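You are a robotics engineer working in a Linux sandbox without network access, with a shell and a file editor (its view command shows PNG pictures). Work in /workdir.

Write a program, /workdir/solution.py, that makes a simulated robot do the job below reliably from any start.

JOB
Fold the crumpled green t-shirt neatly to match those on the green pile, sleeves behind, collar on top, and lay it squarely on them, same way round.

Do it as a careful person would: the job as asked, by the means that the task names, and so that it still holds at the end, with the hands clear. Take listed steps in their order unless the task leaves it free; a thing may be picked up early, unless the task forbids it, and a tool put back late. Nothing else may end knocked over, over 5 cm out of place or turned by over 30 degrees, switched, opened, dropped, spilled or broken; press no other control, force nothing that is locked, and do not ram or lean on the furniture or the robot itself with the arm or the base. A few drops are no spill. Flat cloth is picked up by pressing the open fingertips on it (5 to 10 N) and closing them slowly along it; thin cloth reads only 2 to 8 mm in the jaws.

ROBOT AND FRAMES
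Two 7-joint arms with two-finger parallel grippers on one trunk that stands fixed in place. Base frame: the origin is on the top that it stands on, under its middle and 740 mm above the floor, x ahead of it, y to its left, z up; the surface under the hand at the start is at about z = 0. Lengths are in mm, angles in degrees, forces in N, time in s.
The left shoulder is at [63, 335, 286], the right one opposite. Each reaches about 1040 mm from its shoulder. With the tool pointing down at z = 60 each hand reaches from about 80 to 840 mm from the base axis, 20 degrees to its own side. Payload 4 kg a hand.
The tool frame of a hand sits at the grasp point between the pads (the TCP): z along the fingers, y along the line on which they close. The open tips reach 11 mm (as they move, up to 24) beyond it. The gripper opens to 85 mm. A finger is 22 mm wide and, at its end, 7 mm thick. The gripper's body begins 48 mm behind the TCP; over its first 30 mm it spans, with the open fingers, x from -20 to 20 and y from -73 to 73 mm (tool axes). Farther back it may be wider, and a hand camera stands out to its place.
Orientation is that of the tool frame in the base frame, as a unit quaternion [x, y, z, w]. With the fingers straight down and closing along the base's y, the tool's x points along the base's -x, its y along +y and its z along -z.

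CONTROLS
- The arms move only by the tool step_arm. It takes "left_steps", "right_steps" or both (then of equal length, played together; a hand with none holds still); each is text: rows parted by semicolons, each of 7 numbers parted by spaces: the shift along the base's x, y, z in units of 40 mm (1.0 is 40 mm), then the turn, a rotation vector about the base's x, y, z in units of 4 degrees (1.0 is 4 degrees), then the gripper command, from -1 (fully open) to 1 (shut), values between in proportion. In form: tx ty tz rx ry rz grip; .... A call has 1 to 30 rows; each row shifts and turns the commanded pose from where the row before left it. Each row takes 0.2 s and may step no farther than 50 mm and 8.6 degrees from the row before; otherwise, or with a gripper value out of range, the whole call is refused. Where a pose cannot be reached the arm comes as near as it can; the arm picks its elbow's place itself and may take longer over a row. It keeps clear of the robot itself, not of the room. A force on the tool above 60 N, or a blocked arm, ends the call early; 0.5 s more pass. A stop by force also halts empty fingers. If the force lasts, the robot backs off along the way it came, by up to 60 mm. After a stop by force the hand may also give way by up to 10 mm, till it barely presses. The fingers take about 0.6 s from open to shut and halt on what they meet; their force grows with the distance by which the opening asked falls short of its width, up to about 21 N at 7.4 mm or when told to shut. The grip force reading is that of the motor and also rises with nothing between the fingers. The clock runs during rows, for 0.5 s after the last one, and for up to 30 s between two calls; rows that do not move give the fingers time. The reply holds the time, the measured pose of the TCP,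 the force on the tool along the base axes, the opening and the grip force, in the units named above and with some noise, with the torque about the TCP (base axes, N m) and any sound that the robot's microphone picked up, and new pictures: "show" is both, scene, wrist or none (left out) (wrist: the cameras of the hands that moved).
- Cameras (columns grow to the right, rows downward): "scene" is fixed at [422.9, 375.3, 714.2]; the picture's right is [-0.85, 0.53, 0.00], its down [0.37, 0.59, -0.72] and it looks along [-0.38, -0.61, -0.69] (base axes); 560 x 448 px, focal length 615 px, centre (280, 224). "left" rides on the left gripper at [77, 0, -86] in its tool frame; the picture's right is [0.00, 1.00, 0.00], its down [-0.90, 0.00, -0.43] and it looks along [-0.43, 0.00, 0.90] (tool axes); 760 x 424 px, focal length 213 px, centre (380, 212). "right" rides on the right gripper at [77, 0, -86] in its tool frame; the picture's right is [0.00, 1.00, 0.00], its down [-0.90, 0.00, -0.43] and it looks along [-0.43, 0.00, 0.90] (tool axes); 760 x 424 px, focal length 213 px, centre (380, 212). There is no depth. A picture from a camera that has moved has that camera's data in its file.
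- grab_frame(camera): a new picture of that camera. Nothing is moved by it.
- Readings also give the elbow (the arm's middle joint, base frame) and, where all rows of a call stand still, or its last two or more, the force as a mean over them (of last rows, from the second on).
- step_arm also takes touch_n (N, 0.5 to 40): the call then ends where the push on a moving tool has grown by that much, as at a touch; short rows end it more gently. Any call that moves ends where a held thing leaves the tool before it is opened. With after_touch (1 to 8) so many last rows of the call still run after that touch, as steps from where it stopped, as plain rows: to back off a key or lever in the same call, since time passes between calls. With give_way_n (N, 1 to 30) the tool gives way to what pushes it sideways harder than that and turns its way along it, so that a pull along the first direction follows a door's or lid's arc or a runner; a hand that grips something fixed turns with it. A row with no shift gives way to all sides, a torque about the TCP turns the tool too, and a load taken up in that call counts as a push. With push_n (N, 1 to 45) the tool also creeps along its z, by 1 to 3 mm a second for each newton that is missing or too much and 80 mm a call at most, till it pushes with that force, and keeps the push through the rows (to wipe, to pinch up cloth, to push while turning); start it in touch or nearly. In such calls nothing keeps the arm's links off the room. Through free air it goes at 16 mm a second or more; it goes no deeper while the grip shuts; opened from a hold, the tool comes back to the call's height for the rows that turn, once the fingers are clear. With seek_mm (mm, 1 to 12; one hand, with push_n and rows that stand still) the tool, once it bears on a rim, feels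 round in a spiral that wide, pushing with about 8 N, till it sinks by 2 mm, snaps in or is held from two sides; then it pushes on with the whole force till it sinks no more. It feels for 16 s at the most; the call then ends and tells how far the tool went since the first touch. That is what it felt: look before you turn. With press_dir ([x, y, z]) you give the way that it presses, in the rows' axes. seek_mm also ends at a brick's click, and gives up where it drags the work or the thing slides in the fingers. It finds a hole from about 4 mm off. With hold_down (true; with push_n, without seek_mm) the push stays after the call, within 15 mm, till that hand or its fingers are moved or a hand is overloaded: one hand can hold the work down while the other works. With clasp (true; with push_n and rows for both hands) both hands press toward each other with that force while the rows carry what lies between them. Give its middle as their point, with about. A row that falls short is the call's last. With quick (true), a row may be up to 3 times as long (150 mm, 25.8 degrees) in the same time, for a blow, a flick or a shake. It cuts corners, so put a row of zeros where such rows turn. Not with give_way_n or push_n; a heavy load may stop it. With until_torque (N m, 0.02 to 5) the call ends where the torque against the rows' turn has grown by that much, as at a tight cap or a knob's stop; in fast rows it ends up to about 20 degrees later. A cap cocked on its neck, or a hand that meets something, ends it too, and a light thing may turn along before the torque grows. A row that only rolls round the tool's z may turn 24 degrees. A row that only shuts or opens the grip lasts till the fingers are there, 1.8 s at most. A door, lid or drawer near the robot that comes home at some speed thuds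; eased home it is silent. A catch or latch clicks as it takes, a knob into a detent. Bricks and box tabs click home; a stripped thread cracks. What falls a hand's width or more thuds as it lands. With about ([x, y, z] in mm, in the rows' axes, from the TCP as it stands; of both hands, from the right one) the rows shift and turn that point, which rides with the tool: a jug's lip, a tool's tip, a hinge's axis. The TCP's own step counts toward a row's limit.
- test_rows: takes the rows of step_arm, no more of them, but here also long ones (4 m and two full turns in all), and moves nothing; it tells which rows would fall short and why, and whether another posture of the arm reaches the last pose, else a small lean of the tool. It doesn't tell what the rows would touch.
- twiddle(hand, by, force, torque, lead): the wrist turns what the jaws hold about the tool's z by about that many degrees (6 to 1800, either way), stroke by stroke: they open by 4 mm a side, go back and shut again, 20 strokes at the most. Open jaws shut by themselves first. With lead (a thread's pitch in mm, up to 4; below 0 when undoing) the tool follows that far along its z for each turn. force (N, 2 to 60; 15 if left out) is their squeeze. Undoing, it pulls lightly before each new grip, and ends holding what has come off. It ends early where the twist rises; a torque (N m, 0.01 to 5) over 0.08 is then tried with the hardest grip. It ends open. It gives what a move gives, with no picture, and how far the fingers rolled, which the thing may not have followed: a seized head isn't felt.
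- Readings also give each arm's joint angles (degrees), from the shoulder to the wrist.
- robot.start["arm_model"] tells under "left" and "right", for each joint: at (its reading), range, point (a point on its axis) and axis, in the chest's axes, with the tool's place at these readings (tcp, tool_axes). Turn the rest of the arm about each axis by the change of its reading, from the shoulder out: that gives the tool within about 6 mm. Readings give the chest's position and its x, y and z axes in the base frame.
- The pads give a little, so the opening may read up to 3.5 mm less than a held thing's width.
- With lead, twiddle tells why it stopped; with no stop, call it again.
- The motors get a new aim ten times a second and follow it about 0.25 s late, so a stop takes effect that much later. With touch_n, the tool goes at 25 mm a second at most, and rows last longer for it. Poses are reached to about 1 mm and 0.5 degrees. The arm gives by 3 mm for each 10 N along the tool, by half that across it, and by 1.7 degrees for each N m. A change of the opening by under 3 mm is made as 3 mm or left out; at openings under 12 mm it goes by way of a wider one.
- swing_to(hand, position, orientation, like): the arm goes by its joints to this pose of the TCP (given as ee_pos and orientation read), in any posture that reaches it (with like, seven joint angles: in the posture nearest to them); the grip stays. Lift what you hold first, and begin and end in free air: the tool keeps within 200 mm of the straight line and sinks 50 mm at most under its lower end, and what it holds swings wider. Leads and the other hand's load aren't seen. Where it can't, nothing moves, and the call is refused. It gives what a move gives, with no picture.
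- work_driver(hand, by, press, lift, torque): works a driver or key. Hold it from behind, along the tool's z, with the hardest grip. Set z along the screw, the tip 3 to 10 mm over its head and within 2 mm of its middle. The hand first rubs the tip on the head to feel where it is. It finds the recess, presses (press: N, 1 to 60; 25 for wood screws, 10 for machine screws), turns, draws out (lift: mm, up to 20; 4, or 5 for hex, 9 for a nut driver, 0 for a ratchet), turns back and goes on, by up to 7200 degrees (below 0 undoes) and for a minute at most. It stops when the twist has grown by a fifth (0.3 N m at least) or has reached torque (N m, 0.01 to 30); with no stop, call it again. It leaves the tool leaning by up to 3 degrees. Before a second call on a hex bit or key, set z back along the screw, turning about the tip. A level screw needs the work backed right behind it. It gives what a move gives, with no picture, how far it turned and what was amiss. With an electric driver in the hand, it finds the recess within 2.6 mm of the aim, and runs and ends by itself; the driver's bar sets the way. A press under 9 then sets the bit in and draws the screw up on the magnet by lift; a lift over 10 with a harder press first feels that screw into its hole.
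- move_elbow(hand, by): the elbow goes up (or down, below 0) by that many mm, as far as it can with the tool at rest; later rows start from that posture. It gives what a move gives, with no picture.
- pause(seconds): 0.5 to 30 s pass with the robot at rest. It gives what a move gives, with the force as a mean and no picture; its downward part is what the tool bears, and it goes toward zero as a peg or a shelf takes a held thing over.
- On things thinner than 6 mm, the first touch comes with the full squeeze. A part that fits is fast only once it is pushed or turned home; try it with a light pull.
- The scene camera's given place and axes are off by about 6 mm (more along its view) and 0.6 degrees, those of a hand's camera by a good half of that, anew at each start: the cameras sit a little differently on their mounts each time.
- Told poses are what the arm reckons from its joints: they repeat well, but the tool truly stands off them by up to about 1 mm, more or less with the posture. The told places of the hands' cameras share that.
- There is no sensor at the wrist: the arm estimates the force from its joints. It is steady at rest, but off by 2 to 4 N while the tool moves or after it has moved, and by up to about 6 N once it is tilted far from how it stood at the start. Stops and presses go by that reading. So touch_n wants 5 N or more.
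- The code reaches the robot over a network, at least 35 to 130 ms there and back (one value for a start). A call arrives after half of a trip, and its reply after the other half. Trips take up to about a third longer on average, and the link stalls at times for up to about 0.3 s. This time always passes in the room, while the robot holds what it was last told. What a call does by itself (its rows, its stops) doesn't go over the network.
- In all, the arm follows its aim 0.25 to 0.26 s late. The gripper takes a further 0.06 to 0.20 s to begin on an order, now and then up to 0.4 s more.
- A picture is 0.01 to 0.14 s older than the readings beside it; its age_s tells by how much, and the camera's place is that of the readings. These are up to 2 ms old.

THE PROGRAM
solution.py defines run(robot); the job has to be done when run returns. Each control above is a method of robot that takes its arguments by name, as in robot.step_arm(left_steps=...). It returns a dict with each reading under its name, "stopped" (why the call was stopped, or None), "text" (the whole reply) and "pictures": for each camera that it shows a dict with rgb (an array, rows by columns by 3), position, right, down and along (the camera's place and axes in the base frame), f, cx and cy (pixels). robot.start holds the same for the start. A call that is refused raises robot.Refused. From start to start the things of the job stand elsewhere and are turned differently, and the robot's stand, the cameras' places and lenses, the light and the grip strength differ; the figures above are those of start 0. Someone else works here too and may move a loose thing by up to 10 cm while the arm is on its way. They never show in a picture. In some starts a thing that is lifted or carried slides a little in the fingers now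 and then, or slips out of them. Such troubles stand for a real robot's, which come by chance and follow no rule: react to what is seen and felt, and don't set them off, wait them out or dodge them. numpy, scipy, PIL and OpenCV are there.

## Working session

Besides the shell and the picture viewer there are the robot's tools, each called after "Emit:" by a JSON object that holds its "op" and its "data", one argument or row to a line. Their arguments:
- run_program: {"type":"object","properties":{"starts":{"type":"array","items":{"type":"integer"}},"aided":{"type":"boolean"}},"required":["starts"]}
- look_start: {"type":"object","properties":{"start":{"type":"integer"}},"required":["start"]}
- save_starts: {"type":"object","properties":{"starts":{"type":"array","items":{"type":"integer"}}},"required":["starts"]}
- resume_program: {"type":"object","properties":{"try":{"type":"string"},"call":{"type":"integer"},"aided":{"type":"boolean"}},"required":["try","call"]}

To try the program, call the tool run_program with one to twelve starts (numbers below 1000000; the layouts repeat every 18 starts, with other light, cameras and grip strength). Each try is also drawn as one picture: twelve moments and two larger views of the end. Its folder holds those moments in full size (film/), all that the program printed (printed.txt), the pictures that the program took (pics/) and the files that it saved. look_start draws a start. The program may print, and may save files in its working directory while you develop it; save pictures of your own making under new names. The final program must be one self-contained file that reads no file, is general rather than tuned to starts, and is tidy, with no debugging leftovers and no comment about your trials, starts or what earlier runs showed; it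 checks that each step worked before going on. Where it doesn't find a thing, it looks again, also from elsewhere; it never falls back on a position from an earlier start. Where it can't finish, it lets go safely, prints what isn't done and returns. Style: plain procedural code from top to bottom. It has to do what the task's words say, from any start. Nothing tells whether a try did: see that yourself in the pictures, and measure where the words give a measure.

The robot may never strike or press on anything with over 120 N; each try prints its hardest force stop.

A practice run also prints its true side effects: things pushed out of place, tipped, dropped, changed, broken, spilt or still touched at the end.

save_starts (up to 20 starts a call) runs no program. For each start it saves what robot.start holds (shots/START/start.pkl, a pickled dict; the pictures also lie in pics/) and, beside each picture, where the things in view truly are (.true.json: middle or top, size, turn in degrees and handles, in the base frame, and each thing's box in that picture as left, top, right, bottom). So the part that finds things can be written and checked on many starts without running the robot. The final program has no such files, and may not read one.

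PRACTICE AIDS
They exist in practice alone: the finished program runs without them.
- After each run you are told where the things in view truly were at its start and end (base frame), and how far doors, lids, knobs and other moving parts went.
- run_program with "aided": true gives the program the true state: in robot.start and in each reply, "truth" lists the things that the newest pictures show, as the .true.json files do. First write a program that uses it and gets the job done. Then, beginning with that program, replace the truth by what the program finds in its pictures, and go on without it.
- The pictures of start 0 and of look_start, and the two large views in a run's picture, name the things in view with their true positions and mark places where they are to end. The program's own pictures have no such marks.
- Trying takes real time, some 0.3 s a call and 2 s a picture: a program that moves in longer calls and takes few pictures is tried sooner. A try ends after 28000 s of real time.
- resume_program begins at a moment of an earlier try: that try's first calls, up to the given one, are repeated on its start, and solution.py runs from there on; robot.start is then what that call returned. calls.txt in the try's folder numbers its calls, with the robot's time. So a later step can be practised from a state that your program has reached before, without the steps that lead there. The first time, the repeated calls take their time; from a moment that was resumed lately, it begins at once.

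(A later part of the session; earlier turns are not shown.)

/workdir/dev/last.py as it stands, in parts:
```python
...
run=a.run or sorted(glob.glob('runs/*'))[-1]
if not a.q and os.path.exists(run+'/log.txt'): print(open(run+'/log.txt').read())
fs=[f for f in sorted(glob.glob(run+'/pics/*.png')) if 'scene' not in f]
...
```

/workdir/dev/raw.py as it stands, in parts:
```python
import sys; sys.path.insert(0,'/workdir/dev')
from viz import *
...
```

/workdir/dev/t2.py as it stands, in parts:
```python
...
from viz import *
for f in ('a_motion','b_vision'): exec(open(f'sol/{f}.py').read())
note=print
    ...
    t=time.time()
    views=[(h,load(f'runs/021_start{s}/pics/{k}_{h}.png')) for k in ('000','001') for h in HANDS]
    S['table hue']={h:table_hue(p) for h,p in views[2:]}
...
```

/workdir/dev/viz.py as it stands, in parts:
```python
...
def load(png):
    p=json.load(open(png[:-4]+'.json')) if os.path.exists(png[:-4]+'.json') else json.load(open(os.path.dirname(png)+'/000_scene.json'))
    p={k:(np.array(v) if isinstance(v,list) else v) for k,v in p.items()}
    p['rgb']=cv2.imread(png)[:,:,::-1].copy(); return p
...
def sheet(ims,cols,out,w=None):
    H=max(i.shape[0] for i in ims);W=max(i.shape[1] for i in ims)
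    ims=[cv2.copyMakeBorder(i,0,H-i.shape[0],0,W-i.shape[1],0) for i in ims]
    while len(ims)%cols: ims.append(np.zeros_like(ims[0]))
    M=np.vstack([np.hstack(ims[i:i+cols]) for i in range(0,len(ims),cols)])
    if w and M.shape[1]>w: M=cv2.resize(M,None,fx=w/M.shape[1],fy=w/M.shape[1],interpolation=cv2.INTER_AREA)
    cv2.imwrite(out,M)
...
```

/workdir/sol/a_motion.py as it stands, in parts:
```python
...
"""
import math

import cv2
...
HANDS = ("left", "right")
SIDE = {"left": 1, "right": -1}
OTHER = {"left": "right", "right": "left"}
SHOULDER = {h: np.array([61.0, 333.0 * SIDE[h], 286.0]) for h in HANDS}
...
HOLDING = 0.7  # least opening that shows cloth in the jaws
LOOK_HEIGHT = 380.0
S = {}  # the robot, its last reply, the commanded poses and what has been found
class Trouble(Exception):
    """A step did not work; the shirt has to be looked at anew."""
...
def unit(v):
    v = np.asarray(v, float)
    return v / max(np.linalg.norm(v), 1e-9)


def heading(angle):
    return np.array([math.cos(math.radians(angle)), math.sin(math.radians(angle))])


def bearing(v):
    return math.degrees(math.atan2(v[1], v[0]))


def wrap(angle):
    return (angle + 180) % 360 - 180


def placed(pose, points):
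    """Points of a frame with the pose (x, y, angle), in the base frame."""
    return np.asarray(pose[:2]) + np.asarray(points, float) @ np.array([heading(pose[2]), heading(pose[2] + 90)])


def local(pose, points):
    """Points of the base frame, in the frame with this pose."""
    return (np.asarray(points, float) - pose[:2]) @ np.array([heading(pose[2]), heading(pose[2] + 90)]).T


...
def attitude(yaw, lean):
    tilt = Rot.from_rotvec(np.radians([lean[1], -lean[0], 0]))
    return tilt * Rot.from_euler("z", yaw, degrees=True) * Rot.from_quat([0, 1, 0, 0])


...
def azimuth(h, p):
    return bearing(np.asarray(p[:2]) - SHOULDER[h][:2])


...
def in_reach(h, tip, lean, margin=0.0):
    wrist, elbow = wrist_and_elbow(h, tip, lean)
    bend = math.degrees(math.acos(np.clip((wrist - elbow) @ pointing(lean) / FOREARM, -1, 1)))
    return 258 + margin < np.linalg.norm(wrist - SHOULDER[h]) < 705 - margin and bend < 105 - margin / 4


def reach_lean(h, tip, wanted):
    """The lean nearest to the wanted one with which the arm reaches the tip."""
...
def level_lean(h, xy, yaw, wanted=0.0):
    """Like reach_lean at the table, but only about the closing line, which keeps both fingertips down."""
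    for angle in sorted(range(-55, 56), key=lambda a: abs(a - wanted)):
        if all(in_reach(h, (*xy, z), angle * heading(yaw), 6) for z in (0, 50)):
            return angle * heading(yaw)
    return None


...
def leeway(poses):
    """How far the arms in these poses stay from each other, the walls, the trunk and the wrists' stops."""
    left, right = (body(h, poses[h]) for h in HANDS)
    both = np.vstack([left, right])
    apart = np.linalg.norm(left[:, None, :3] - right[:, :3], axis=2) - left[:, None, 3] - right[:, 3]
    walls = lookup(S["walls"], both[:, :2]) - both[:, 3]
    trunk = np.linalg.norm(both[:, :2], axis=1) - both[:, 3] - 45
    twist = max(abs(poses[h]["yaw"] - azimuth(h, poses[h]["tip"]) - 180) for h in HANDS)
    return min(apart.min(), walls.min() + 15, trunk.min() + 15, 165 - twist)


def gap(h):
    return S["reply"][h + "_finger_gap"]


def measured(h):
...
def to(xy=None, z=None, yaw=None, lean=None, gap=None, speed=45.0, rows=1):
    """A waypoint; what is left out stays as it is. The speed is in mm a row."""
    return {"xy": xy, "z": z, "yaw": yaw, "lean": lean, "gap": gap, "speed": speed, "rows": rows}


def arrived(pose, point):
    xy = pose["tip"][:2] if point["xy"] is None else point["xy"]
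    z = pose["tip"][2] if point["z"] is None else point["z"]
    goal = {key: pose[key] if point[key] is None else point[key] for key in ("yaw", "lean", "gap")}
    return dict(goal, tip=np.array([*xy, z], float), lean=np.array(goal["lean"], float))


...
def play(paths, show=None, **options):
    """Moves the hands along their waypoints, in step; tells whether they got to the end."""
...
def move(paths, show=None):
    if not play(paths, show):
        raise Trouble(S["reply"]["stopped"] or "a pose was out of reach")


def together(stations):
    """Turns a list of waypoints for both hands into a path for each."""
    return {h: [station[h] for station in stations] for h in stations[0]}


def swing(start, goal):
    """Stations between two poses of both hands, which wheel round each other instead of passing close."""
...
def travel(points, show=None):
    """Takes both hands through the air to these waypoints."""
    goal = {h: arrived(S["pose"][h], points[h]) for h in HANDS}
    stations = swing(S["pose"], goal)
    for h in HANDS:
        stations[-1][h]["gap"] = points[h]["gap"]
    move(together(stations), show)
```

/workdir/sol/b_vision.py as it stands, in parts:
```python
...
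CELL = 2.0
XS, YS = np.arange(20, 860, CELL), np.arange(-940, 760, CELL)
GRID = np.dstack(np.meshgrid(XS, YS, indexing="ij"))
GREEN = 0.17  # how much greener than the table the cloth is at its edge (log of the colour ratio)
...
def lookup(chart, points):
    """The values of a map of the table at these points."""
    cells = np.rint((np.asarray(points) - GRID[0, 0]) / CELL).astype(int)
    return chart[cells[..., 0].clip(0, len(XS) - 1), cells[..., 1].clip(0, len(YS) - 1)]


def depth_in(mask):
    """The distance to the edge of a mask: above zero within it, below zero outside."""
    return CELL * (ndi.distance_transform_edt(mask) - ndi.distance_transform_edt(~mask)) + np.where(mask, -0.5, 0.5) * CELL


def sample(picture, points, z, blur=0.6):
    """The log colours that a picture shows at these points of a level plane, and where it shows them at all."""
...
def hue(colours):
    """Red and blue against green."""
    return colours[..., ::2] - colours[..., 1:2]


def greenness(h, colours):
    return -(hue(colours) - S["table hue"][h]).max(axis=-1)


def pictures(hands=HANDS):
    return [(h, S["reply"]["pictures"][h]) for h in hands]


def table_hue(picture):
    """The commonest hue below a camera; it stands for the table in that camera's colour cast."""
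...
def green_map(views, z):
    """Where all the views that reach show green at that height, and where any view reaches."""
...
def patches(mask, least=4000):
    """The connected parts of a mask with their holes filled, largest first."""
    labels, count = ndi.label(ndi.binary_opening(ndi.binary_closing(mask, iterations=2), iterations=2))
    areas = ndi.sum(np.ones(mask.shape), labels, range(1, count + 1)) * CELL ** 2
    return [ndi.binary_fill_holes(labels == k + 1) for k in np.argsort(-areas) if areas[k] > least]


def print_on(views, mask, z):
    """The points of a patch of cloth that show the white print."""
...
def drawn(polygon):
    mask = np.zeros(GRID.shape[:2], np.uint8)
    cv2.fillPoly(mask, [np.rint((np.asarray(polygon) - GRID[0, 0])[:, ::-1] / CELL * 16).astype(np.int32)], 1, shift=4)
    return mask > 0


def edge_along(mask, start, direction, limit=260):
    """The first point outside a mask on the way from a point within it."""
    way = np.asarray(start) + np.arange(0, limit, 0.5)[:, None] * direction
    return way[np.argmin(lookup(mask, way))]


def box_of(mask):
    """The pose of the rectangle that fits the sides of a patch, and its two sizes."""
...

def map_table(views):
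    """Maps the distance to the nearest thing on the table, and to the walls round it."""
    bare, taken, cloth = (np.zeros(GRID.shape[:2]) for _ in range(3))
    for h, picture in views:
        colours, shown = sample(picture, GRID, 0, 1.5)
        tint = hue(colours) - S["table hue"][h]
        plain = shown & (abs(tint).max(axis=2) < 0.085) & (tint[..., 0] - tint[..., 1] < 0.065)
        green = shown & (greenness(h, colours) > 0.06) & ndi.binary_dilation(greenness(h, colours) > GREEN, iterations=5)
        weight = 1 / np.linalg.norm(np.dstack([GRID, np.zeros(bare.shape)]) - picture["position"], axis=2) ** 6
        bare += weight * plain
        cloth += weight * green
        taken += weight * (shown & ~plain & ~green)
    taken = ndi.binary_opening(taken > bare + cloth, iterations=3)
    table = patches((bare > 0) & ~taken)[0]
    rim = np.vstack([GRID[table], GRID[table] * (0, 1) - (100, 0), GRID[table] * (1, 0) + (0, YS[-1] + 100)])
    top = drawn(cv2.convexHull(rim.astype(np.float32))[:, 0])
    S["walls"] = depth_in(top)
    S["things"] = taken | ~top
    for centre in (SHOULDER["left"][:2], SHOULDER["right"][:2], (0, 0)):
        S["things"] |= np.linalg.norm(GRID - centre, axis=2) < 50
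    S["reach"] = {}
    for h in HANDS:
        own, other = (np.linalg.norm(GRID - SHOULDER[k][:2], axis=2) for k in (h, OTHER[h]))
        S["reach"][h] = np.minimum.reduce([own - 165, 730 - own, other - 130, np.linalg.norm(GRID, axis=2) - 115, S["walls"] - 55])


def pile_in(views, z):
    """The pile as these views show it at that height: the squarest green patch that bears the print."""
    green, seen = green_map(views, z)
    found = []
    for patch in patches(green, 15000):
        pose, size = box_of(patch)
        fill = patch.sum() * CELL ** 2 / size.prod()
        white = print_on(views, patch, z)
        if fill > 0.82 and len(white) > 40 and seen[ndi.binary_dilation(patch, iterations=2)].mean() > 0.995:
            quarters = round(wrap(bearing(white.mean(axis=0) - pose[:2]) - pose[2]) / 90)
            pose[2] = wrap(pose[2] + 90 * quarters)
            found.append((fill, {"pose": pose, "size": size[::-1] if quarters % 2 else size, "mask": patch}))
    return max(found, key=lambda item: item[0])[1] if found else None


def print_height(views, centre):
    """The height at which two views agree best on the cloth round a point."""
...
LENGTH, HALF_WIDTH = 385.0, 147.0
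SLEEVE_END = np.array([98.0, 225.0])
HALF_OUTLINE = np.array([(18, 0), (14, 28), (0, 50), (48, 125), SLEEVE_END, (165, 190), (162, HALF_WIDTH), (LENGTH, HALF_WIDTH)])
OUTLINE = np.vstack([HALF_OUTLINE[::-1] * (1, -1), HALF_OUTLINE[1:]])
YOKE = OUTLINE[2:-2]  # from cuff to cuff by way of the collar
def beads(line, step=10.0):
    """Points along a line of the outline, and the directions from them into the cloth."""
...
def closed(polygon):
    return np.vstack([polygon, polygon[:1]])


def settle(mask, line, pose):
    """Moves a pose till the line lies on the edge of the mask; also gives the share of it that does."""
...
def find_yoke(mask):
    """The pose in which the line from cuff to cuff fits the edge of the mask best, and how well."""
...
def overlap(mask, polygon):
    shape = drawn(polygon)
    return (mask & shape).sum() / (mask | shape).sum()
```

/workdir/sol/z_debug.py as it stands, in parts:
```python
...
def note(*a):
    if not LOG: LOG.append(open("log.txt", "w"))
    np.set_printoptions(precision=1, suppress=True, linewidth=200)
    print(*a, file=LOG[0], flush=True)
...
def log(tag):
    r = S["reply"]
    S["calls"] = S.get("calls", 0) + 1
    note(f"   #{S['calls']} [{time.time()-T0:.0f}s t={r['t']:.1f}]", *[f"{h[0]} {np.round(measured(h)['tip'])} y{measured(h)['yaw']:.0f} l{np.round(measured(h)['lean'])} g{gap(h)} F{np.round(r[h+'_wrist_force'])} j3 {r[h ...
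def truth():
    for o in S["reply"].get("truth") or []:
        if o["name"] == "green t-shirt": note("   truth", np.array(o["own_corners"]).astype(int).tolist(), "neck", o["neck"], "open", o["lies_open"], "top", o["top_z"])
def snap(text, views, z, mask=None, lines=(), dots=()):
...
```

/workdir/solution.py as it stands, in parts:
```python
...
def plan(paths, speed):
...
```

View /workdir/v/a.png

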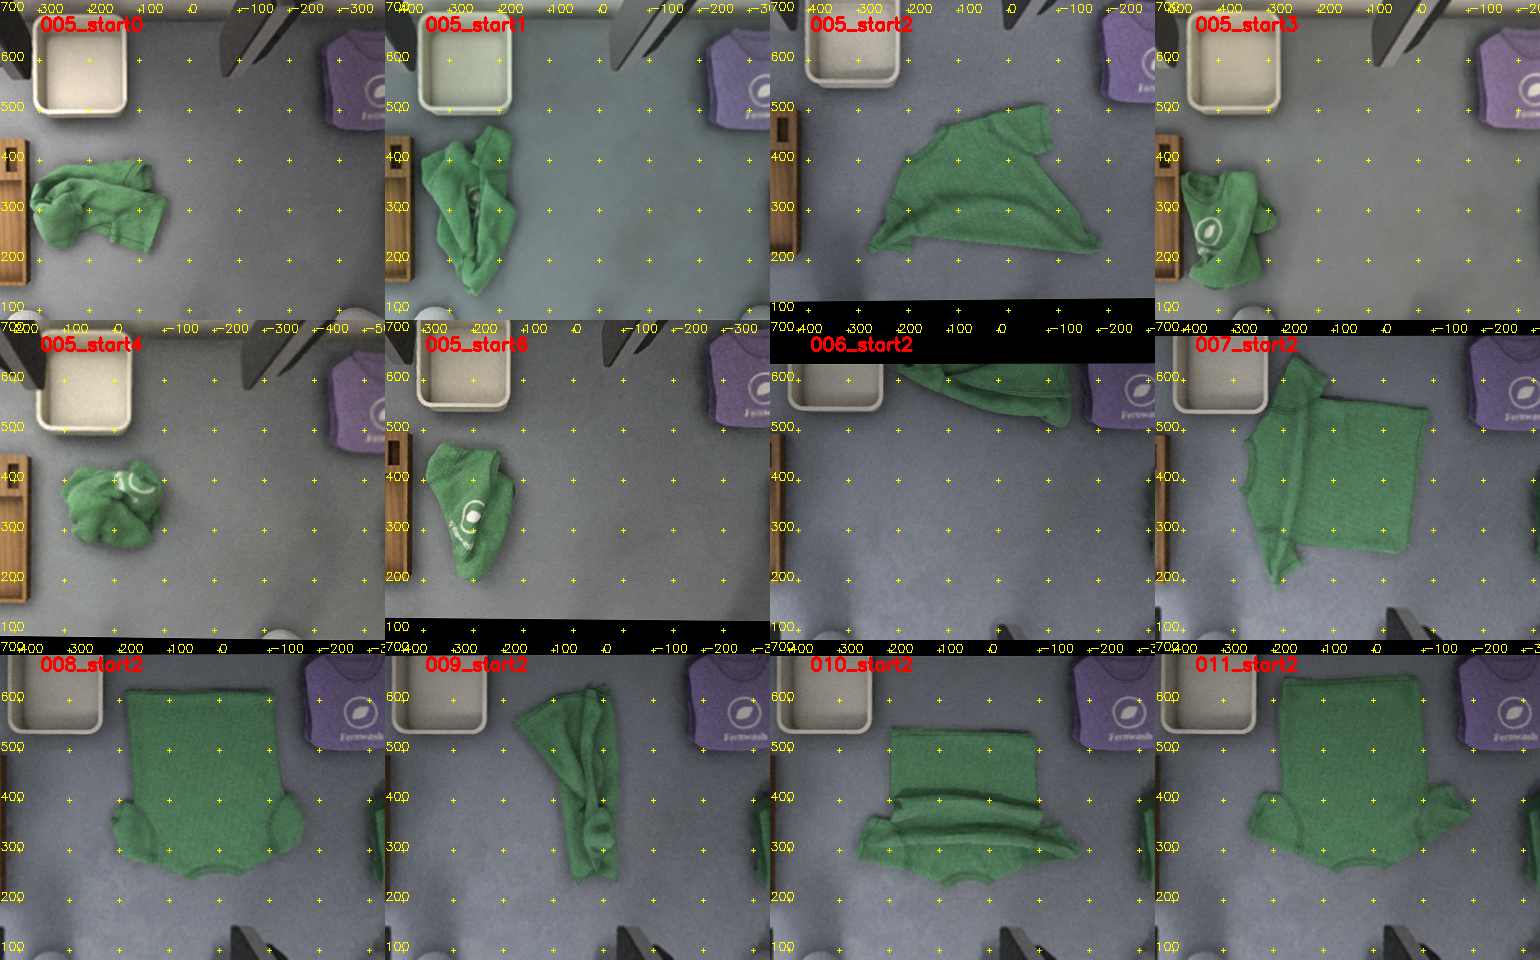

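```bash
cd /workdir; python3 - <<'E'
s=open('sol/b_vision.py').read()
a=s.index('def map_table(views):'); b=s.index('def pile_in(')
s=s[:a]+'''def bare_and_taken(views):
    """Where these views show the bare table, and where they show a thing that is not green."""
    bare, taken, cloth = (np.zeros(GRID.shape[:2]) for _ in range(3))
    for h, picture in views:
        colours, shown = sample(picture, GRID, 0, 1.5)
        tint = hue(colours) - S["table hue"][h]
        plain = shown & (abs(tint).max(axis=2) < 0.085) & (tint[..., 0] - tint[..., 1] < 0.065)
        green = shown & (greenness(h, colours) > 0.06) & ndi.binary_dilation(greenness(h, colours) > GREEN, iterations=5)
        weight = 1 / np.linalg.norm(np.dstack([GRID, np.zeros(bare.shape)]) - picture["position"], axis=2) ** 6
        bare += weight * plain
        cloth += weight * green
        taken += weight * (shown & ~plain & ~green)
    taken = ndi.binary_opening(taken > bare + cloth, iterations=3)
    return (bare > 0) & ~taken, taken


def map_table(views):
    """Maps the walls, the things on the table, and how well each hand reaches down to it and high over it."""
    bare, S["things"] = bare_and_taken(views)
    table = GRID[patches(bare)[0]]
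    rim = np.vstack([table, table * (0, 1) - (100, 0), table * (1, 0) + (0, YS[-1] + 100)])
    S["walls"] = depth_in(drawn(cv2.convexHull(rim.astype(np.float32))[:, 0]))
    S["low"], S["high"] = {}, {}
    for h in HANDS:
        own, other, trunk = (np.linalg.norm(GRID - at, axis=2) for at in (SHOULDER[h][:2], SHOULDER[OTHER[h]][:2], (0, 0)))
        S["low"][h] = np.minimum.reduce([own - 165, 710 - own, other - 150, trunk - 125, S["walls"] - 55])
        S["high"][h] = np.minimum.reduce([own - 150, 800 - own, other - 170, trunk - 140, S["walls"] - 60])


def map_room(shirt, other_cloth):
    """Maps how far it is from each place to the nearest thing but the shirt."""
    taken = (S["things"] & ~ndi.binary_dilation(shirt, iterations=6)) | other_cloth | (S["walls"] < 0)
    for centre in (SHOULDER["left"][:2], SHOULDER["right"][:2], (0, 0)):
        taken |= np.linalg.norm(GRID - centre, axis=2) < 50
    S["room"] = depth_in(~taken)


def best_spot(angle, needs):
    """The pose at this angle that falls least short of the needs: (map, points, value wanted, weight) each."""
    places = GRID[::4, ::4][S["room"][::4, ::4] > 0]
    cost = 0
    for chart, points, wanted, weight in needs:
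        values = lookup(chart, places[:, None] + placed((0, 0, angle), points))
        cost = cost + weight * (np.maximum(0, wanted - values) ** 2).mean(axis=1)
    return math.sqrt(cost.min()), np.array([*places[cost.argmin()], angle])


'''+s[b:]
s=s.replace("(0, 50), (48, 125), SLEEVE_END","(0, 50), (26, 90), (48, 125), SLEEVE_END")
s+='''

def tip_toward(points, reach):
    """The point of the cloth that reaches farthest by this measure, and the bearing from there into the cloth."""
    tip = points[reach > reach.max() - 3]
    tip = tip[np.linalg.norm(tip - points[reach.argmax()], axis=1) < 15].mean(axis=0)
    inward = bearing(points[np.linalg.norm(points - tip, axis=1) < 40].mean(axis=0) - tip)
    return tip - 2 * heading(inward), inward


def tips_from(shirt, origin):
    """The tips of the cloth, farthest from a point first."""
    points = GRID[shirt]
    reach = np.linalg.norm(points - origin, axis=1)
    tips = []
    while len(tips) < 5 and reach.max() > 0:
        tips.append(tip_toward(points, reach))
        reach[abs(wrap(np.degrees(np.arctan2(*(points - origin).T[::-1])) - bearing(tips[-1][0] - origin))) < 25] = 0
    return tips


def corner(shirt, pose, near, outward):
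    """The tip of the cloth near a point of the shirt's frame that lies farthest out in a direction of that frame."""
    points = GRID[shirt]
    flat = local(pose, points)
    return tip_toward(points, flat @ unit(outward) - 3 * np.maximum(0, np.linalg.norm(flat - near, axis=1) - 80))
'''
open('sol/b_vision.py','w').write(s)
s=open('sol/a_motion.py').read()
s=s.replace("import math\n","import itertools\nimport math\n")
s=s.replace('''    return min(apart.min(), walls.min() + 15, trunk.min() + 15, 165 - twist)
''','''    if not all(in_reach(h, p["tip"], reach_lean(h, p["tip"], p["lean"])) for h, p in poses.items()):
        return -100.0
    return min(apart.min(), walls.min() + 15, trunk.min() + 15, 165 - twist)
''')
s+='''

def leeway_along(poses, stations):
    """The least leeway of the arms as they go from these poses through these stations."""
    least = leeway(poses)
    for station in stations:
        poses = {h: arrived(poses[h], station[h]) if h in station else poses[h] for h in HANDS}
        least = min(least, leeway(poses))
    return least


def aside(poses, stations=()):
    """Adds a pose for the idle hand, if there is one, that keeps it out of the other's way."""
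    if len(poses) == 2:
        return poses
    h = OTHER[next(iter(poses))]
    options = []
    for angle, radius in itertools.product(range(0, 91, 15), (260, 380)):
        tip = np.array([*(SHOULDER[h][:2] + radius * heading(SIDE[h] * angle)), 300.0])
        both = dict(poses, **{h: {"tip": tip, "yaw": 180.0 + SIDE[h] * angle, "lean": np.zeros(2), "gap": 85.0}})
        options.append((min(leeway_along(both, stations), 60) - 0.03 * np.linalg.norm(tip - S["pose"][h]["tip"]), both))
    return max(options, key=lambda option: option[0])[1]
'''
open('sol/a_motion.py','w').write(s)
E
cat > sol/c_task.py <<'E'


# ---------------------------------------------------------------- looking

def look_with(h, xy, z):
    """The view of one hand from above a place."""
    poses = aside({h: {"tip": np.array([*xy, z]), "yaw": 180.0, "lean": np.zeros(2), "gap": 85.0}})
    travel({k: to(p["tip"][:2], p["tip"][2], p["yaw"], p["lean"], p["gap"]) for k, p in poses.items()}, show="wrist")
    return pictures([h])


def measure_pile(centre):
    """Looks at a green patch from two sides; gives the pile's place, size and height, if that is what it is."""
    h = "right" if centre[1] < 0 else "left"
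    views = look_with(h, centre + (-40, 45), 240)
    move({h: [to(centre + (-40, -45))]}, show="wrist")
    views += pictures([h])
    top = print_height(views, centre)
    pile = pile_in(views, top - 12)
    note("pile", top, pile and (pile["pose"], pile["size"]))
    snap("pile", views, top - 12, pile and pile["mask"])
    return pile and dict(pile, top=top)


def find_pile(views):
    """Tries the green patches of these views, the squarest first."""
    green = patches(green_map(views, 45)[0], 8000)
    for patch in sorted(green, key=lambda patch: -patch.sum() / box_of(patch)[1].prod()):
        pile = measure_pile(GRID[patch].mean(axis=0))
        if pile:
            S["pile"] = pile
            return [other for other in green if other is not patch]
    raise Trouble("the green pile was not found")


def survey():
    """Maps the table, finds the pile and picks the place where the shirt is to be spread."""
    views = pictures()
    move({h: [to(z=LOOK_HEIGHT, yaw=180, gap=85)] for h in HANDS}, show="wrist")
    S["table hue"] = {h: table_hue(picture) for h, picture in pictures()}
    views += pictures()
    map_table(views)
    heaps = find_pile(views)
    map_room(np.any(heaps, axis=0) if heaps else S["pile"]["mask"], S["pile"]["mask"])
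    S["spot"] = work_spot()


def work_spot():
    """The pose, collar toward the robot, in which the flat shirt has room and the hands reach what they fold."""
    needs = [(S["room"], beads(closed(OUTLINE), 30)[0], 55, 4)]
    for h in HANDS:
        needs.append((S["low"][h], np.array([(20, 62), (118, 217), (360, 147), (LENGTH, 62)]) * (1, SIDE[h]), 15, 8))
        needs.append((S["high"][h], [(360, -147 * SIDE[h])], 0, 0.02))
    return min((best_spot(angle, needs) for angle in (0, -4, 4, -8, 8)), key=lambda spot: spot[0] + abs(spot[1][2]))[1]


def look():
    """Looks down on the work place with both hands; gives the views and the shirt's patch."""
    centre = placed(S["spot"], (160, 0))
    for shift in ((0, 0), (-90, 0), (0, -200), (0, 200)):
        travel({h: to(centre + shift + (0, 150 * SIDE[h]), LOOK_HEIGHT, 180, (0, 0), 85) for h in HANDS}, show="wrist")
        views = pictures()
        green, seen = green_map(views, 4)
        S["things"] = np.where(seen, bare_and_taken(views)[1], S["things"])
        found = patches(green, 6000)
        apart = [patch for patch in found if (patch & S["pile"]["mask"]).sum() < 0.2 * S["pile"]["mask"].sum()]
        apart = apart or patches(green & (depth_in(S["pile"]["mask"]) < -30), 6000)
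        if apart and seen[ndi.binary_dilation(apart[0], iterations=3)].mean() > 0.99:
            map_room(apart[0], np.any(found, axis=0) & ~apart[0])
            truth()
            return views, apart[0]
    raise Trouble("the shirt was not found")


# ---------------------------------------------------------------- taking hold and letting go

def holds(h, tip, bite, lean=(0, 0), tilt=2.5):
    """The poses in which a hand can hold the cloth so far in from a tip, its outer finger the lower one."""
    edge, inward = tip
    xy = edge + (bite - 2) * heading(inward)
    poses = []
    for yaw in inward + 90 + 180 * np.arange(-3, 5):
        level = level_lean(h, xy, yaw, lean @ heading(yaw)) if abs(yaw - azimuth(h, xy) - 180) < 165 else None
        if level is not None and lookup(S["room"], xy - 13 * heading(inward)) > 22:
            poses.append({"tip": np.array([*xy, 0.0]), "yaw": yaw, "lean": level + tilt * heading(inward), "gap": 0.0,
                          "inward": inward, "bite": bite})
    return poses


def choose(options, route):
    """Of the holds open to each hand, those with which the route leaves most leeway: (leeway, poses, stations)."""
    plans = [(-1000.0, None, None)]
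    for chosen in itertools.product(*options.values()):
        stations = route(dict(zip(options, chosen)))
        poses = aside(dict(zip(options, chosen)), stations)
        plans.append((min(leeway_along(poses, stations), 50) - 0.1 * sum(np.linalg.norm(p["lean"]) for p in chosen) / len(chosen), poses, stations))
    return max(plans, key=lambda plan: plan[0])


def touch_height(pose, width):
    """The height of a pose at which the lower of the open fingers meets the table."""
    x, y, z = attitude(pose["yaw"], pose["lean"]).as_matrix()[2]
    drawn_back = 57 * (0.9956 - math.sqrt(1 - (width / 114 - 0.094) ** 2))
    return z * drawn_back + 11 * abs(x) + (width / 2 + 5) * abs(y)


def nip(poses, width=30.0):
    """Takes hold of the cloth's edge: the inner finger stays on the cloth while the outer one sweeps the table."""
    hands = [h for h in HANDS if "inward" in poses[h]]
    inward = {h: heading(poses[h]["inward"]) for h in hands}
    points = {h: to(p["tip"][:2], p["tip"][2], p["yaw"], p["lean"], p["gap"]) for h, p in poses.items()}
    points.update({h: to(poses[h]["tip"][:2] - (width / 2 - 2) * inward[h], 110, poses[h]["yaw"], poses[h]["lean"], width) for h in hands})
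    travel(points)
    for more in (0, 4, 8):
        ends = {h: poses[h]["tip"][:2] + more * inward[h] for h in hands}
        move({h: [to(ends[h] - (width / 2 - 2) * inward[h], 30, gap=width)] for h in hands})
        pressing = hands
        while pressing and not play({h: [to(z=touch_height(poses[h], width) - 1 - more / 4, speed=6)] for h in pressing}, touch_n=14):
            pressing = [h for h in pressing if f"({h} hand)" not in (S["reply"]["stopped"] or f"({h} hand)")]
        rise = {h: touch_height(poses[h], 4) - touch_height(poses[h], width) + 0.8 for h in hands}
        play({h: [to(ends[h], S["pose"][h]["tip"][2] + rise[h], poses[h]["yaw"] + 2, gap=0, rows=5), to(yaw=poses[h]["yaw"], rows=3),
                  to(z=S["pose"][h]["tip"][2] + 16, rows=2)] for h in hands})
        hands = [h for h in hands if gap(h) < HOLDING or S["pose"][h]["gap"] > 0]
        if not hands:
            return
        note("MISSED NIP", hands)
    raise Trouble("the fingers did not catch the cloth")


def carry(stations):
    """Moves the hands that hold the cloth, and checks that they still do."""
    move(together(stations))
    if any(gap(h) < HOLDING for h in stations[0]):
        raise Trouble("the cloth slipped out of the fingers")


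def let_go(ways, brush=28):
    """Opens the fingers a little, strokes the held edge down with them and lifts them off."""
    move({h: [to(gap=14, rows=3), to(S["pose"][h]["tip"][:2] + brush * way, S["pose"][h]["tip"][2] + 2, speed=12),
              to(z=S["pose"][h]["tip"][2] + 40, gap=30), to(z=160, lean=(0, 0))] for h, way in ways.items()})


# ---------------------------------------------------------------- spreading the shirt

def drag_route(h):
    """Stations that let the shirt hang from one hand and then draw it out along a free lane."""
    lane = [(u, v) for u in range(-250, 251, 50) for v in (-70, 70)]
    needs = [(S["room"], lane, 60, 1), (S["high"][h], [(-250 * SIDE[h], 0)], 10, 2)]
    needs += [(S["low"][k], [(250 * SIDE[k], 0)], 40, 2) for k in HANDS]
    spot = min((best_spot(angle, needs) for angle in (90, 80, 100, 70, 110)), key=lambda spot: spot[0])[1]
    way = [(0, 540), (-250, 540), (-235, 470), (0, 235), (235, 25), (260, 12)]
    points = [(placed(spot, (u * SIDE[h], 0)), z) for u, z in way]
    return [{h: to(z=220)}] + [{h: to(xy, z, azimuth(h, xy) + 180, (0, 0))} for xy, z in points]


def drag_out(shirt, origin):
    """Hangs the shirt from its tip that is farthest from a point; gives the place where that tip is put down."""
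    for tip in tips_from(shirt, origin):
        for h in sorted(HANDS, key=lambda h: np.linalg.norm(tip[0] - SHOULDER[h][:2] - (200, 0))):
            stations = drag_route(h)
            room, poses, _ = choose({h: holds(h, tip, 24)}, lambda chosen: stations)
            note("drag_out", h, tip, room)
            if room > 0:
                nip(poses, 36)
                carry(stations)
                end = S["pose"][h]["tip"][:2]
                let_go({h: heading(90 * SIDE[h])}, 10)
                return end
    raise Trouble("no tip of the shirt is within reach")


def lay_route(poses, spot, ends, hang):
    """Stations that lift the shirt by two points, carry it round and lay it out; it trails along the spot's axis."""
    pair = [poses["left"]["tip"][:2] - poses["right"]["tip"][:2], placed(spot, ends["left"]) - placed(spot, ends["right"])]
    turn = wrap(bearing(pair[1]) - 90) - wrap(bearing(pair[0]) - 90)
    lifted = {h: dict(p, tip=p["tip"] + (0, 0, hang + 100), lean=np.zeros(2)) for h, p in poses.items()}
    start = {h: dict(p, tip=np.array([*placed(spot, ends[h] + (hang + 40, 0)), hang + 100]), yaw=p["yaw"] + turn) for h, p in lifted.items()}
    way = [(hang + 40, hang + 100), (hang + 30, hang + 20), (hang / 2 + 15, hang / 2 + 5), (25, 22), (0, 10)]
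    return ([{h: to(z=hang + 100, lean=(0, 0)) for h in poses}] + swing(lifted, start)
            + [{h: to(placed(spot, ends[h] + (u, 0)), z, speed=35, rows=2) for h in poses} for u, z in way])


def lay_out(tips, span, shape, wanted):
    """Lifts the shirt by two tips and lays it down again, trailing as nearly as may be at one of the wanted angles.

    The shape is that of the cloth as it will lie; in its frame the tips lie at (0, span / 2) and opposite.
    """
    hang = max(u for u, _ in shape)
    footprint = beads(closed(np.array(shape, float)), 40)[0]
    spots = []
    for first in HANDS:
        taken = {first: tips[0], OTHER[first]: tips[1]}
        ends = {first: np.array([0, span / 2]), OTHER[first]: np.array([0, -span / 2])}
        options = {h: holds(h, taken[h], 24) for h in HANDS}
        if abs(wrap(bearing(taken["left"][0] - taken["right"][0]) - 90)) > 120 or not all(options.values()):
            continue
        needs = [(S["room"], footprint, 30, 1), (S["room"], [(0, span / 2 + 10), (0, -span / 2 - 10)], 50, 4)]
        needs += [(S["low"][h], [ends[h]], 10, 2) for h in HANDS] + [(S["high"][h], [ends[h] + (hang + 40, 0)], 5, 2) for h in HANDS]
        for turn in range(-105, 106, 15):
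            angle = S["spot"][2] + turn + (0 if first == "left" else 180)
            cost, spot = best_spot(angle, needs)
            spots.append((cost + 0.25 * min(abs(wrap(angle - a)) for a in wanted), cost, spot, ends, options))
    for _, cost, spot, ends, options in sorted(spots, key=lambda spot: spot[0])[:12]:
        room, poses, stations = choose(options, lambda chosen: lay_route(chosen, spot, ends, hang))
        note("lay_out", spot, round(cost), round(room))
        if room > 0 and cost < 70:
            nip(poses, 34)
            carry(stations)
            let_go({h: unit(S["pose"][h]["tip"] - S["pose"][OTHER[h]]["tip"])[:2] for h in HANDS}, 18)
            return True
    return False


def lay_across(tips, wanted):
    """Lays the shirt out by a sleeve's end and the far corner of the hem."""
    span = np.linalg.norm(tips[0][0] - tips[1][0]) - 40
    return lay_out(tips, span, [(0, 235), (270, 120), (270, -120), (0, -235)], wanted)


def sleeve_ends(shirt, pose):
    return [corner(shirt, pose, SLEEVE_END * (1, side), (-0.15, side)) for side in (1, -1)]


def lay_by_sleeves(shirt, pose):
    tips = sleeve_ends(shirt, pose)
    span = min(np.linalg.norm(tips[0][0] - tips[1][0]) - 30, 2 * SLEEVE_END[1] - 42)
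    return lay_out(tips, span, OUTLINE - (SLEEVE_END[0], 0), [S["spot"][2]])


def turn_over(shirt, pose):
    """Takes a sleeve and the far corner of the hem, and lays the shirt down on the side that was up."""
    for side, sleeve in zip((1, -1), sleeve_ends(shirt, pose)):
        far = tips_from(shirt, sleeve[0])[0]
        if np.linalg.norm(far[0] - sleeve[0]) > 400 and local(pose, far[0])[0] > 280:
            if lay_across([sleeve, far][::side], [S["spot"][2] + 180 + 38 * side]):
                return True
    return False


def hem_corners(shirt, pose):
    """The corners of the hem, if they lie as they should; else None."""
    points = GRID[shirt]
    flat = local(pose, points)
    body_only = flat[:, 0] > 230
    if body_only.sum() < 1000:
        return None
    corners = {h: tip_toward(points[body_only], flat[body_only] @ unit((1, SIDE[h])))[0] for h in HANDS}
    (u1, v1), (u2, v2) = local(pose, list(corners.values()))
    return corners if 250 < v1 - v2 < 320 and abs(v1 + v2) < 90 and abs(u1 - u2) < 70 and min(u1, u2) > 280 else None


def pull_hem(shirt, pose, corners):
    """Draws the shirt smooth and onto the work place by its hem."""
    across = unit(corners["left"] - corners["right"])
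    outward = bearing(across) - 90
    edges = {h: edge_along(shirt, corners[h] - 24 * SIDE[h] * across - 40 * heading(outward), heading(outward)) for h in HANDS}
    turn = wrap(S["spot"][2] - outward)
    half = min(np.linalg.norm(edges["left"] - edges["right"]) / 2 + 4, HALF_WIDTH - 20)

    def route(poses):
        ends = {h: placed(S["spot"], (LENGTH - 14, half * SIDE[h])) for h in HANDS}
        return [{h: to(p["tip"][:2] + (ends[h] - p["tip"][:2]) * t, z, p["yaw"] + turn * t, speed=22) for h, p in poses.items()}
                for t, z in ((0.15, 50), (0.75, 45), (1, 8))]

    room, poses, stations = choose({h: holds(h, (edges[h], outward + 180), 19) for h in HANDS}, route)
    note("pull_hem", edges, room)
    if room > 0:
        nip(poses, 28)
        carry(stations)
        let_go({h: heading(S["spot"][2]) for h in HANDS}, 18)
    return room > 0


def lies_flat(shirt, pose):
    """Whether the whole outline of the shirt shows, its sleeves out."""
    cuffs = [local(pose, edge_along(shirt, placed(pose, (118, 0)), side * heading(pose[2] + 90)))[1] * side for side in (1, -1)]
    share = overlap(shirt, placed(pose, OUTLINE))
    note("flat?", np.round(cuffs), round(share, 3), pose, S["spot"])
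    return share > 0.9 and min(cuffs) > 195


def spread():
    """Works on the shirt till it lies flat and face down on the work place; gives its pose."""
    done, origin = [], None
    while len(done) < 16:
        views, shirt = look()
        pose, fit = find_yoke(shirt)
        face_up = len(print_on(views, shirt, 4)) > 25
        centre = GRID[shirt].mean(axis=0)
        first = tips_from(shirt, centre)[0]
        ends = [first, tips_from(shirt, first[0])[0]]
        length = np.linalg.norm(ends[0][0] - ends[1][0])
        note("SPREAD", done, "fit", round(fit, 2), pose, "up", face_up, "length", round(length), "area", shirt.sum() * 4)
        snap(f"{done[-1:]} fit {fit:.2f} up {face_up:d} L {length:.0f}", views, 4, shirt, [placed(pose, YOKE)], [e[0] for e in ends])
        if fit > 0.7 and done[-4:].count("sleeves") < 3:
            whole = settle(shirt, closed(OUTLINE), pose)[0]
            off = local(S["spot"], placed(whole, (LENGTH, 0))) - (LENGTH, 0)
            square = abs(wrap(pose[2] - S["spot"][2])) < 20
            corners = hem_corners(shirt, pose)
            if face_up and turn_over(shirt, pose):
                done.append("turn")
                continue
            if not face_up and square and np.linalg.norm(off) < 25 and lies_flat(shirt, whole):
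                return whole
            if not face_up and square and corners and off[0] < 10 and done[-1:] != ["hem"] and pull_hem(shirt, pose, corners):
                done.append("hem")
                continue
            if lay_by_sleeves(shirt, pose):
                done.append("sleeves")
                continue
        ready = done[-2:] == ["drag"] * 2 or (shirt.sum() * CELL ** 2 > 65000 and "across" not in done[-1:])
        if ready and length > 410:
            ends.sort(key=lambda tip: -tip[0][1])
            wanted = [S["spot"][2] + 180]
            if lay_across(ends[::-1], wanted) if len(done) % 2 else False or lay_across(ends, wanted):
                done.append("across")
                continue
        origin = drag_out(shirt, origin if done[-1:] == ["drag"] else centre)
        done.append("drag")
    raise Trouble("the shirt could not be spread")


# ---------------------------------------------------------------- folding

def fold_route(poses, line, land, lean):
    """Stations that carry the held edge over a fold line, given as a pose whose axis points to that edge."""
    out = heading(line[2])
    stations = []
    for t in np.arange(1, 7) / 6:
        stations.append({})
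        for h, p in poses.items():
            radius = local(line, p["tip"][:2])[0]
            xy = p["tip"][:2] - out * radius * (1 - math.cos(math.pi * t))
            z = 6 + (land - 6) * t + (3 + 0.8 * radius) * math.sin(math.pi * t)
            stations[-1][h] = to(xy, z, lean=p["lean"] * (1 - t) + out * lean * t, speed=25)
    return stations


def fold_over(tips, line, bite, land):
    """Folds the cloth over a line by these tips; tells whether the hands could reach them."""
    room, poses, stations = choose({h: holds(h, tip, bite) for h, tip in tips.items()}, lambda chosen: fold_route(chosen, line, land, 32))
    note("fold_over", tips, room)
    if room > 0:
        nip(poses, bite + 8)
        carry(stations)
        let_go({h: -heading(line[2]) for h in tips})
    return room > 0


def outline_with(folded, half):
    """The shirt's outline with these sides folded in."""
    return np.c_[OUTLINE[:, 0], OUTLINE[:, 1].clip(-half if -1 in folded else -999, half if 1 in folded else 999)]


def check(pose, outline, what, least=0.88):
    """Looks whether the shirt has this outline; gives its patch and its pose."""
    views, shirt = look()
    pose, fit = settle(shirt, closed(outline), pose)
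    share = overlap(shirt, placed(pose, outline))
    note("CHECK", what, pose, round(fit, 2), round(share, 3))
    snap(f"{what} {fit:.2f} {share:.3f}", views, 4, None, [placed(pose, closed(outline))])
    if share < least:
        raise Trouble(what + " did not come out right")
    return shirt, pose


def fold_side(shirt, pose, side, folded, half, both=True):
    """Folds a side in with its sleeve: with both hands if they reach, else the sleeve first and then the hem."""
    out = pose[2] + 90 * side
    near = "left" if side > 0 else "right"
    cuff, hem = ((edge_along(shirt, placed(pose, (u, 0)), heading(out)), out + 180) for u in (118, LENGTH - 27))
    line = np.array([*placed(pose, (0, side * (half + 2))), out])
    if both and fold_over({near: cuff, OTHER[near]: hem}, line, 19, 14):
        return
    if not fold_over({near: cuff}, line, 19, 14):
        raise Trouble("a sleeve is out of reach")
    shirt, _ = check(pose, outline_with(folded, half), "the sleeve", 0)
    hem = edge_along(shirt, placed(pose, (LENGTH - 27, 0)), heading(out)), out + 180
    if not fold_over({near: hem}, line, 19, 14):
        raise Trouble("the hem is out of reach")


def fold(pose):
    half = S["pile"]["size"][1] / 2
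    shirt, pose = check(pose, OUTLINE, "spreading")
    folded = []
    for side in (-1, 1):
        fold_side(shirt, pose, side, folded, half, both=False)
        folded.append(side)
        shirt, pose = check(pose, outline_with(folded, half), "a side fold")
    return shirt, pose


def begin(robot):
    S.update(robot=robot, reply=robot.start)
    S["pose"] = {h: dict(measured(h), gap=gap(h)) for h in HANDS}
E
cat > dev/mk.sh <<'E'
#!/bin/bash
# usage: mk.sh driver
cd /workdir; cat sol/a_motion.py sol/b_vision.py sol/c_task.py sol/z_debug.py $1 > solution.py; python3 -c "import solution" && echo built
E
chmod +x dev/mk.sh
cat > dev/f1.py <<'E'
def run(robot):
    begin(robot)
    S["walls"] = np.minimum(730 - GRID[..., 0], GRID[..., 1] + 585)
    travel({"left": to((459, 26), 340, 180, (0, 0), 85), "right": to((438, -425), 280, 180, (0, 0), 85)}, show="wrist")
    survey()
    note("spot", S["spot"])
    views, shirt = look()
    pose, fit = find_yoke(shirt)
    note(pose, fit)
    lies_flat(shirt, settle(shirt, closed(OUTLINE), pose)[0])
    fold(pose)
E
dev/mk.sh dev/f1.py
cat > dev/snaps.py <<'E'
import sys; sys.path.insert(0,'/workdir/dev')
from viz import *
import argparse
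ap=argparse.ArgumentParser(); ap.add_argument('runs',nargs='*'); ap.add_argument('-c',type=int,default=4); ap.add_argument('-s',default=':'); ap.add_argument('-w',type=int,default=1600); ap.add_argument('-l',type=int,default=0);ap.add_argument('-g',default=None)
a=ap.parse_args()
allr=sorted(glob.glob('runs/*')); last=allr[-1].split('_')[0]
runs=[r for x in a.runs for r in glob.glob(f'runs/{x}*' if '_' not in x else f'runs/{x}')] or [r for r in allr if r.startswith(last)]
ims=[]
for r in runs:
    if a.l:
        print('==',r)
        for l in open(r+'/log.txt'):
            if a.l>1 or not l.startswith('   '): print(l.rstrip()[:260])
    fs=eval('sorted(glob.glob(r+"/snap*.png"))['+a.s+']')
    for f in fs:
        im=cv2.imread(f)
        if im.shape[1]>500: im=cv2.resize(im,None,fx=500/im.shape[1],fy=500/im.shape[1],interpolation=cv2.INTER_AREA)
        cv2.putText(im,r.split('start')[1],(4,im.shape[0]-8),0,.7,(0,255,255),2); ims.append(im)
if ims: sheet(ims,a.c,'v/a.png',a.w)
E
```

```text
built
```

Emit:
{"op": "resume_program", "data": {
  "try": "011_start2",
  "call": 41,
  "aided": true
}}

```text
start 2: the program crashed; ended at 161 s after 8 calls; force stops 0; side effects: none; picture: runs/022_start2/film.png
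truly, at the start (base frame, mm): green t-shirt middle [335.0, -83.0, 22.0], its own corners (two of the hem, then the upper outer ends) [[295.0, -144.0, 17.0], [288.0, -113.0, 2.0], [347.0, -110.0, 1.0], [252.0, -1.0, 1.0]], the middle of its top edge [363.0, -57.0, 4.0], 23% lying open; folded purple t-shirt middle [604.0, -246.0, 30.0], turned -89.0 degrees; folded purple t-shirt middle [610.0, -252.0, 10.0], turned -91.0 degrees; folded green t-shirt middle [334.0, -382.0, 51.0], turned -90.0 degrees; folded green t-shirt middle [329.0, -381.0, 30.0], turned -89.0 degrees; folded green t-shirt middle [335.0, -387.0, 10.0], turned -91.0 degrees; peg basket middle [625.0, 310.0, 25.0], turned -90.0 degrees
truly, at the end (base frame, mm): green t-shirt middle [451.0, 34.0, 4.0], its own corners (two of the hem, then the upper outer ends) [[640.0, 178.0, 2.0], [630.0, -81.0, 2.0], [379.0, -192.0, 6.0], [349.0, 238.0, 17.0]], the middle of its top edge [275.0, 21.0, 2.0], 96% lying open; guest tray middle [355.0, 530.0, 13.0], turned -90.0 degrees
Traceback (most recent call last):
  File "solution.py", line 985, in run
    views, shirt = look()
                   ~~~~^^
  File "solution.py", line 620, in look
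    raise Trouble("the shirt was not found")
<run_path>.Trouble: the shirt was not found
```

```bash
cd /workdir; python3 dev/snaps.py -l 2 -c 3
```

```text
== runs/022_start2
   #1 [5s t=141.8] l [459.  26. 341.] y180 l[ 0. -0.] g85.2 F[0. 0. 1.] j3 -30 j7 -47 | r [ 438. -425.  281.] y180 l[ 0. -0.] g85.2 F[ 1. -0.  0.] j3 2 j7 14 |
   #2 [6s t=143.7] l [459.  26. 380.] y180 l[ 0. -0.] g85.2 F[-1. -1.  1.] j3 -29 j7 -46 | r [ 438. -426.  380.] y180 l[ 0. -0.] g85.2 F[ 1.  0. -0.] j3 2 j7 15 |
   #3 [9s t=147.3] l [441. 332. 301.] y180 l[ 0. -0.] g85.2 F[-2.  0. -0.] j3 -20 j7 -3 | r [ 296. -336.  240.] y180 l[ 0. -0.] g85.2 F[ 0. -2. -0.] j3 -5 j7 3 |
   #4 [10s t=149.0] l [441. 332. 301.] y180 l[ 0. -0.] g85.2 F[-2.  0. -0.] j3 -20 j7 -3 | r [ 296. -426.  240.] y180 l[ 0. -0.] g85.2 F[1. 0. 0.] j3 7 j7 21 |
print height 63 0.98809796842925
pile 63 (array([ 330.4, -382.8, -179. ]), array([195.5, 174.7]))
spot [124.  44.   0.]
   #5 [13s t=152.8] l [284. 194. 381.] y180 l[ 0. -0.] g85.2 F[ 0. -1. -0.] j3 -34 j7 -23 | r [ 284. -107.  380.] y180 l[ 0. -0.] g85.2 F[ 1. -0.  1.] j3 -34 j7 -46 |
   #6 [15s t=154.7] l [194. 194. 381.] y180 l[ 0. -0.] g85.2 F[-0.  1. -0.] j3 -30 j7 -20 | r [ 194. -107.  380.] y180 l[ 0. -0.] g85.2 F[ 0.  1. -0.] j3 -36 j7 -50 |
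   #7 [17s t=157.6] l [283.  -5. 381.] y180 l[ 0. -0.] g85.2 F[ 0. -1.  1.] j3 -59 j7 -73 | r [ 283. -306.  380.] y180 l[ 0. -0.] g85.2 F[ 2. -0.  0.] j3 -1 j7 -5 |
   #8 [20s t=161.2] l [284. 394. 381.] y180 l[ 0. -0.] g85.2 F[-1. -0.  0.] j3 -9 j7 19 | r [284.  92. 380.] y180 l[ 0. -0.] g85.2 F[ 1. -0.  0.] j3 -33 j7 -72 |
```

View /workdir/v/a.png

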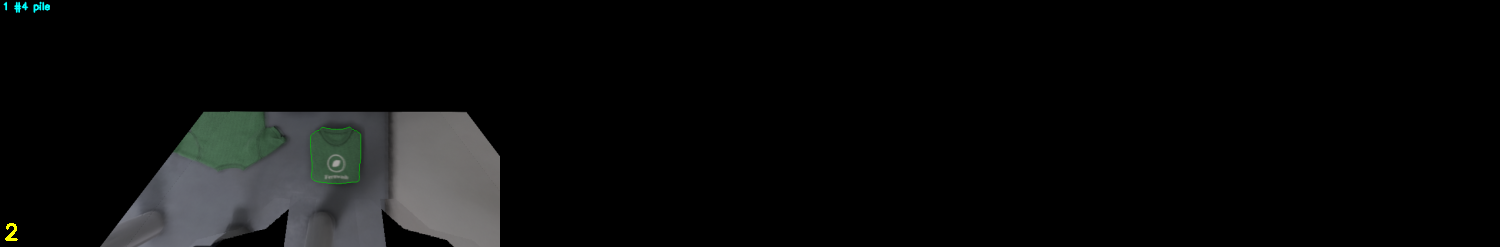

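```bash
cd /workdir; python3 - <<'E'
s=open('sol/c_task.py').read()
s=s.replace('''    needs = [(S["room"], beads(closed(OUTLINE), 30)[0], 55, 4)]
''','''    needs = [(S["room"], beads(closed(OUTLINE), 30)[0], 55, 4), (GRID[..., 0], [(0, 0)], 250, 0.3)]
''')
s=s.replace('''        needs.append((S["high"][h], [(360, -147 * SIDE[h])], 0, 0.02))
''','')
s=s.replace("((0, 0), (-90, 0), (0, -200), (0, 200))","((0, 0), (-90, 0), (90, 0), (0, -200), (0, 200))")
open('sol/c_task.py','w').write(s)
E
cat > dev/t3.py <<'E'
import sys; sys.path.insert(0,'dev')
from viz import *
for f in ('a_motion','b_vision','c_task'): exec(open(f'sol/{f}.py').read())
note=print
import time
ims=[]
for s in (0,3,4,7,9,12,13,14,16):
    t=time.time()
    views=[(h,load(f'runs/021_start{s}/pics/{k}_{h}.png')) for k in ('000','001') for h in HANDS]
    S['table hue']={h:table_hue(p) for h,p in views[2:]}
    map_table(views)
    green=sorted(patches(green_map(views,45)[0],8000),key=lambda patch: -patch.sum() / box_of(patch)[1].prod())
    map_room(green[1],green[0]); S['spot']=work_spot()
    print(s,[GRID[g].mean(0).round() for g in green],S['spot'],[(drag_route(h)[2][h]['xy'].round(),drag_route(h)[-1][h]['xy'].round()) for h in HANDS],round(time.time()-t,1))
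    im=np.zeros(GRID.shape[:2]+(3,),np.uint8); im[...,2]=(S['room']<0)*200; im[...,0]=(S['walls']<0)*200
    im[...,1]=drawn(placed(S['spot'],OUTLINE))*200
    ims.append(im[::-1,::-1].copy())
sheet(ims,3,'v/a.png',1500)
E
python3 dev/t3.py
```

```text
0 [array([ 299., -481.]), array([ 298., -152.])] [236. -60.   0.] [(array([ 252., -254.]), array([252., 256.])), (array([252., 246.]), array([ 252., -264.]))] 0.8
3 [array([ 289., -332.]), array([267.,  -1.])] [244.  84.   0.] [(array([ 260., -110.]), array([260., 400.])), (array([260., 390.]), array([ 260., -120.]))] 0.7
4 [array([ 297., -629.]), array([ 210., -281.])] [ 204. -196.    0.] [(array([ 244., -430.]), array([244.,  80.])), (array([244.,  14.]), array([ 244., -496.]))] 0.8
7 [array([ 292., -631.]), array([ 234., -286.])] [ 204. -196.    0.] [(array([ 244., -430.]), array([244.,  80.])), (array([244.,  22.]), array([ 244., -488.]))] 0.8
9 [array([ 298., -325.]), array([250.,  64.])] [236.  76.   0.] [(array([ 260., -110.]), array([260., 400.])), (array([260., 390.]), array([ 260., -120.]))] 0.7
12 [array([ 294., -273.]), array([217.,  25.])] [236. 124.   0.] [(array([244., -70.]), array([244., 440.])), (array([244., 430.]), array([244., -80.]))] 0.7
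13 [array([ 345., -425.]), array([ 335., -102.])] [244. -12.   0.] [(array([ 252., -254.]), array([252., 256.])), (array([252., 246.]), array([ 252., -264.]))] 0.8
14 [array([ 336., -384.]), array([301., -42.])] [244.  36.   0.] [(array([ 260., -230.]), array([260., 280.])), (array([260., 270.]), array([ 260., -240.]))] 0.8
16 [array([ 342., -580.]), array([ 330., -218.])] [ 228. -156.    0.] [(array([ 244., -430.]), array([244.,  80.])), (array([244.,  62.]), array([ 244., -448.]))] 0.8
```

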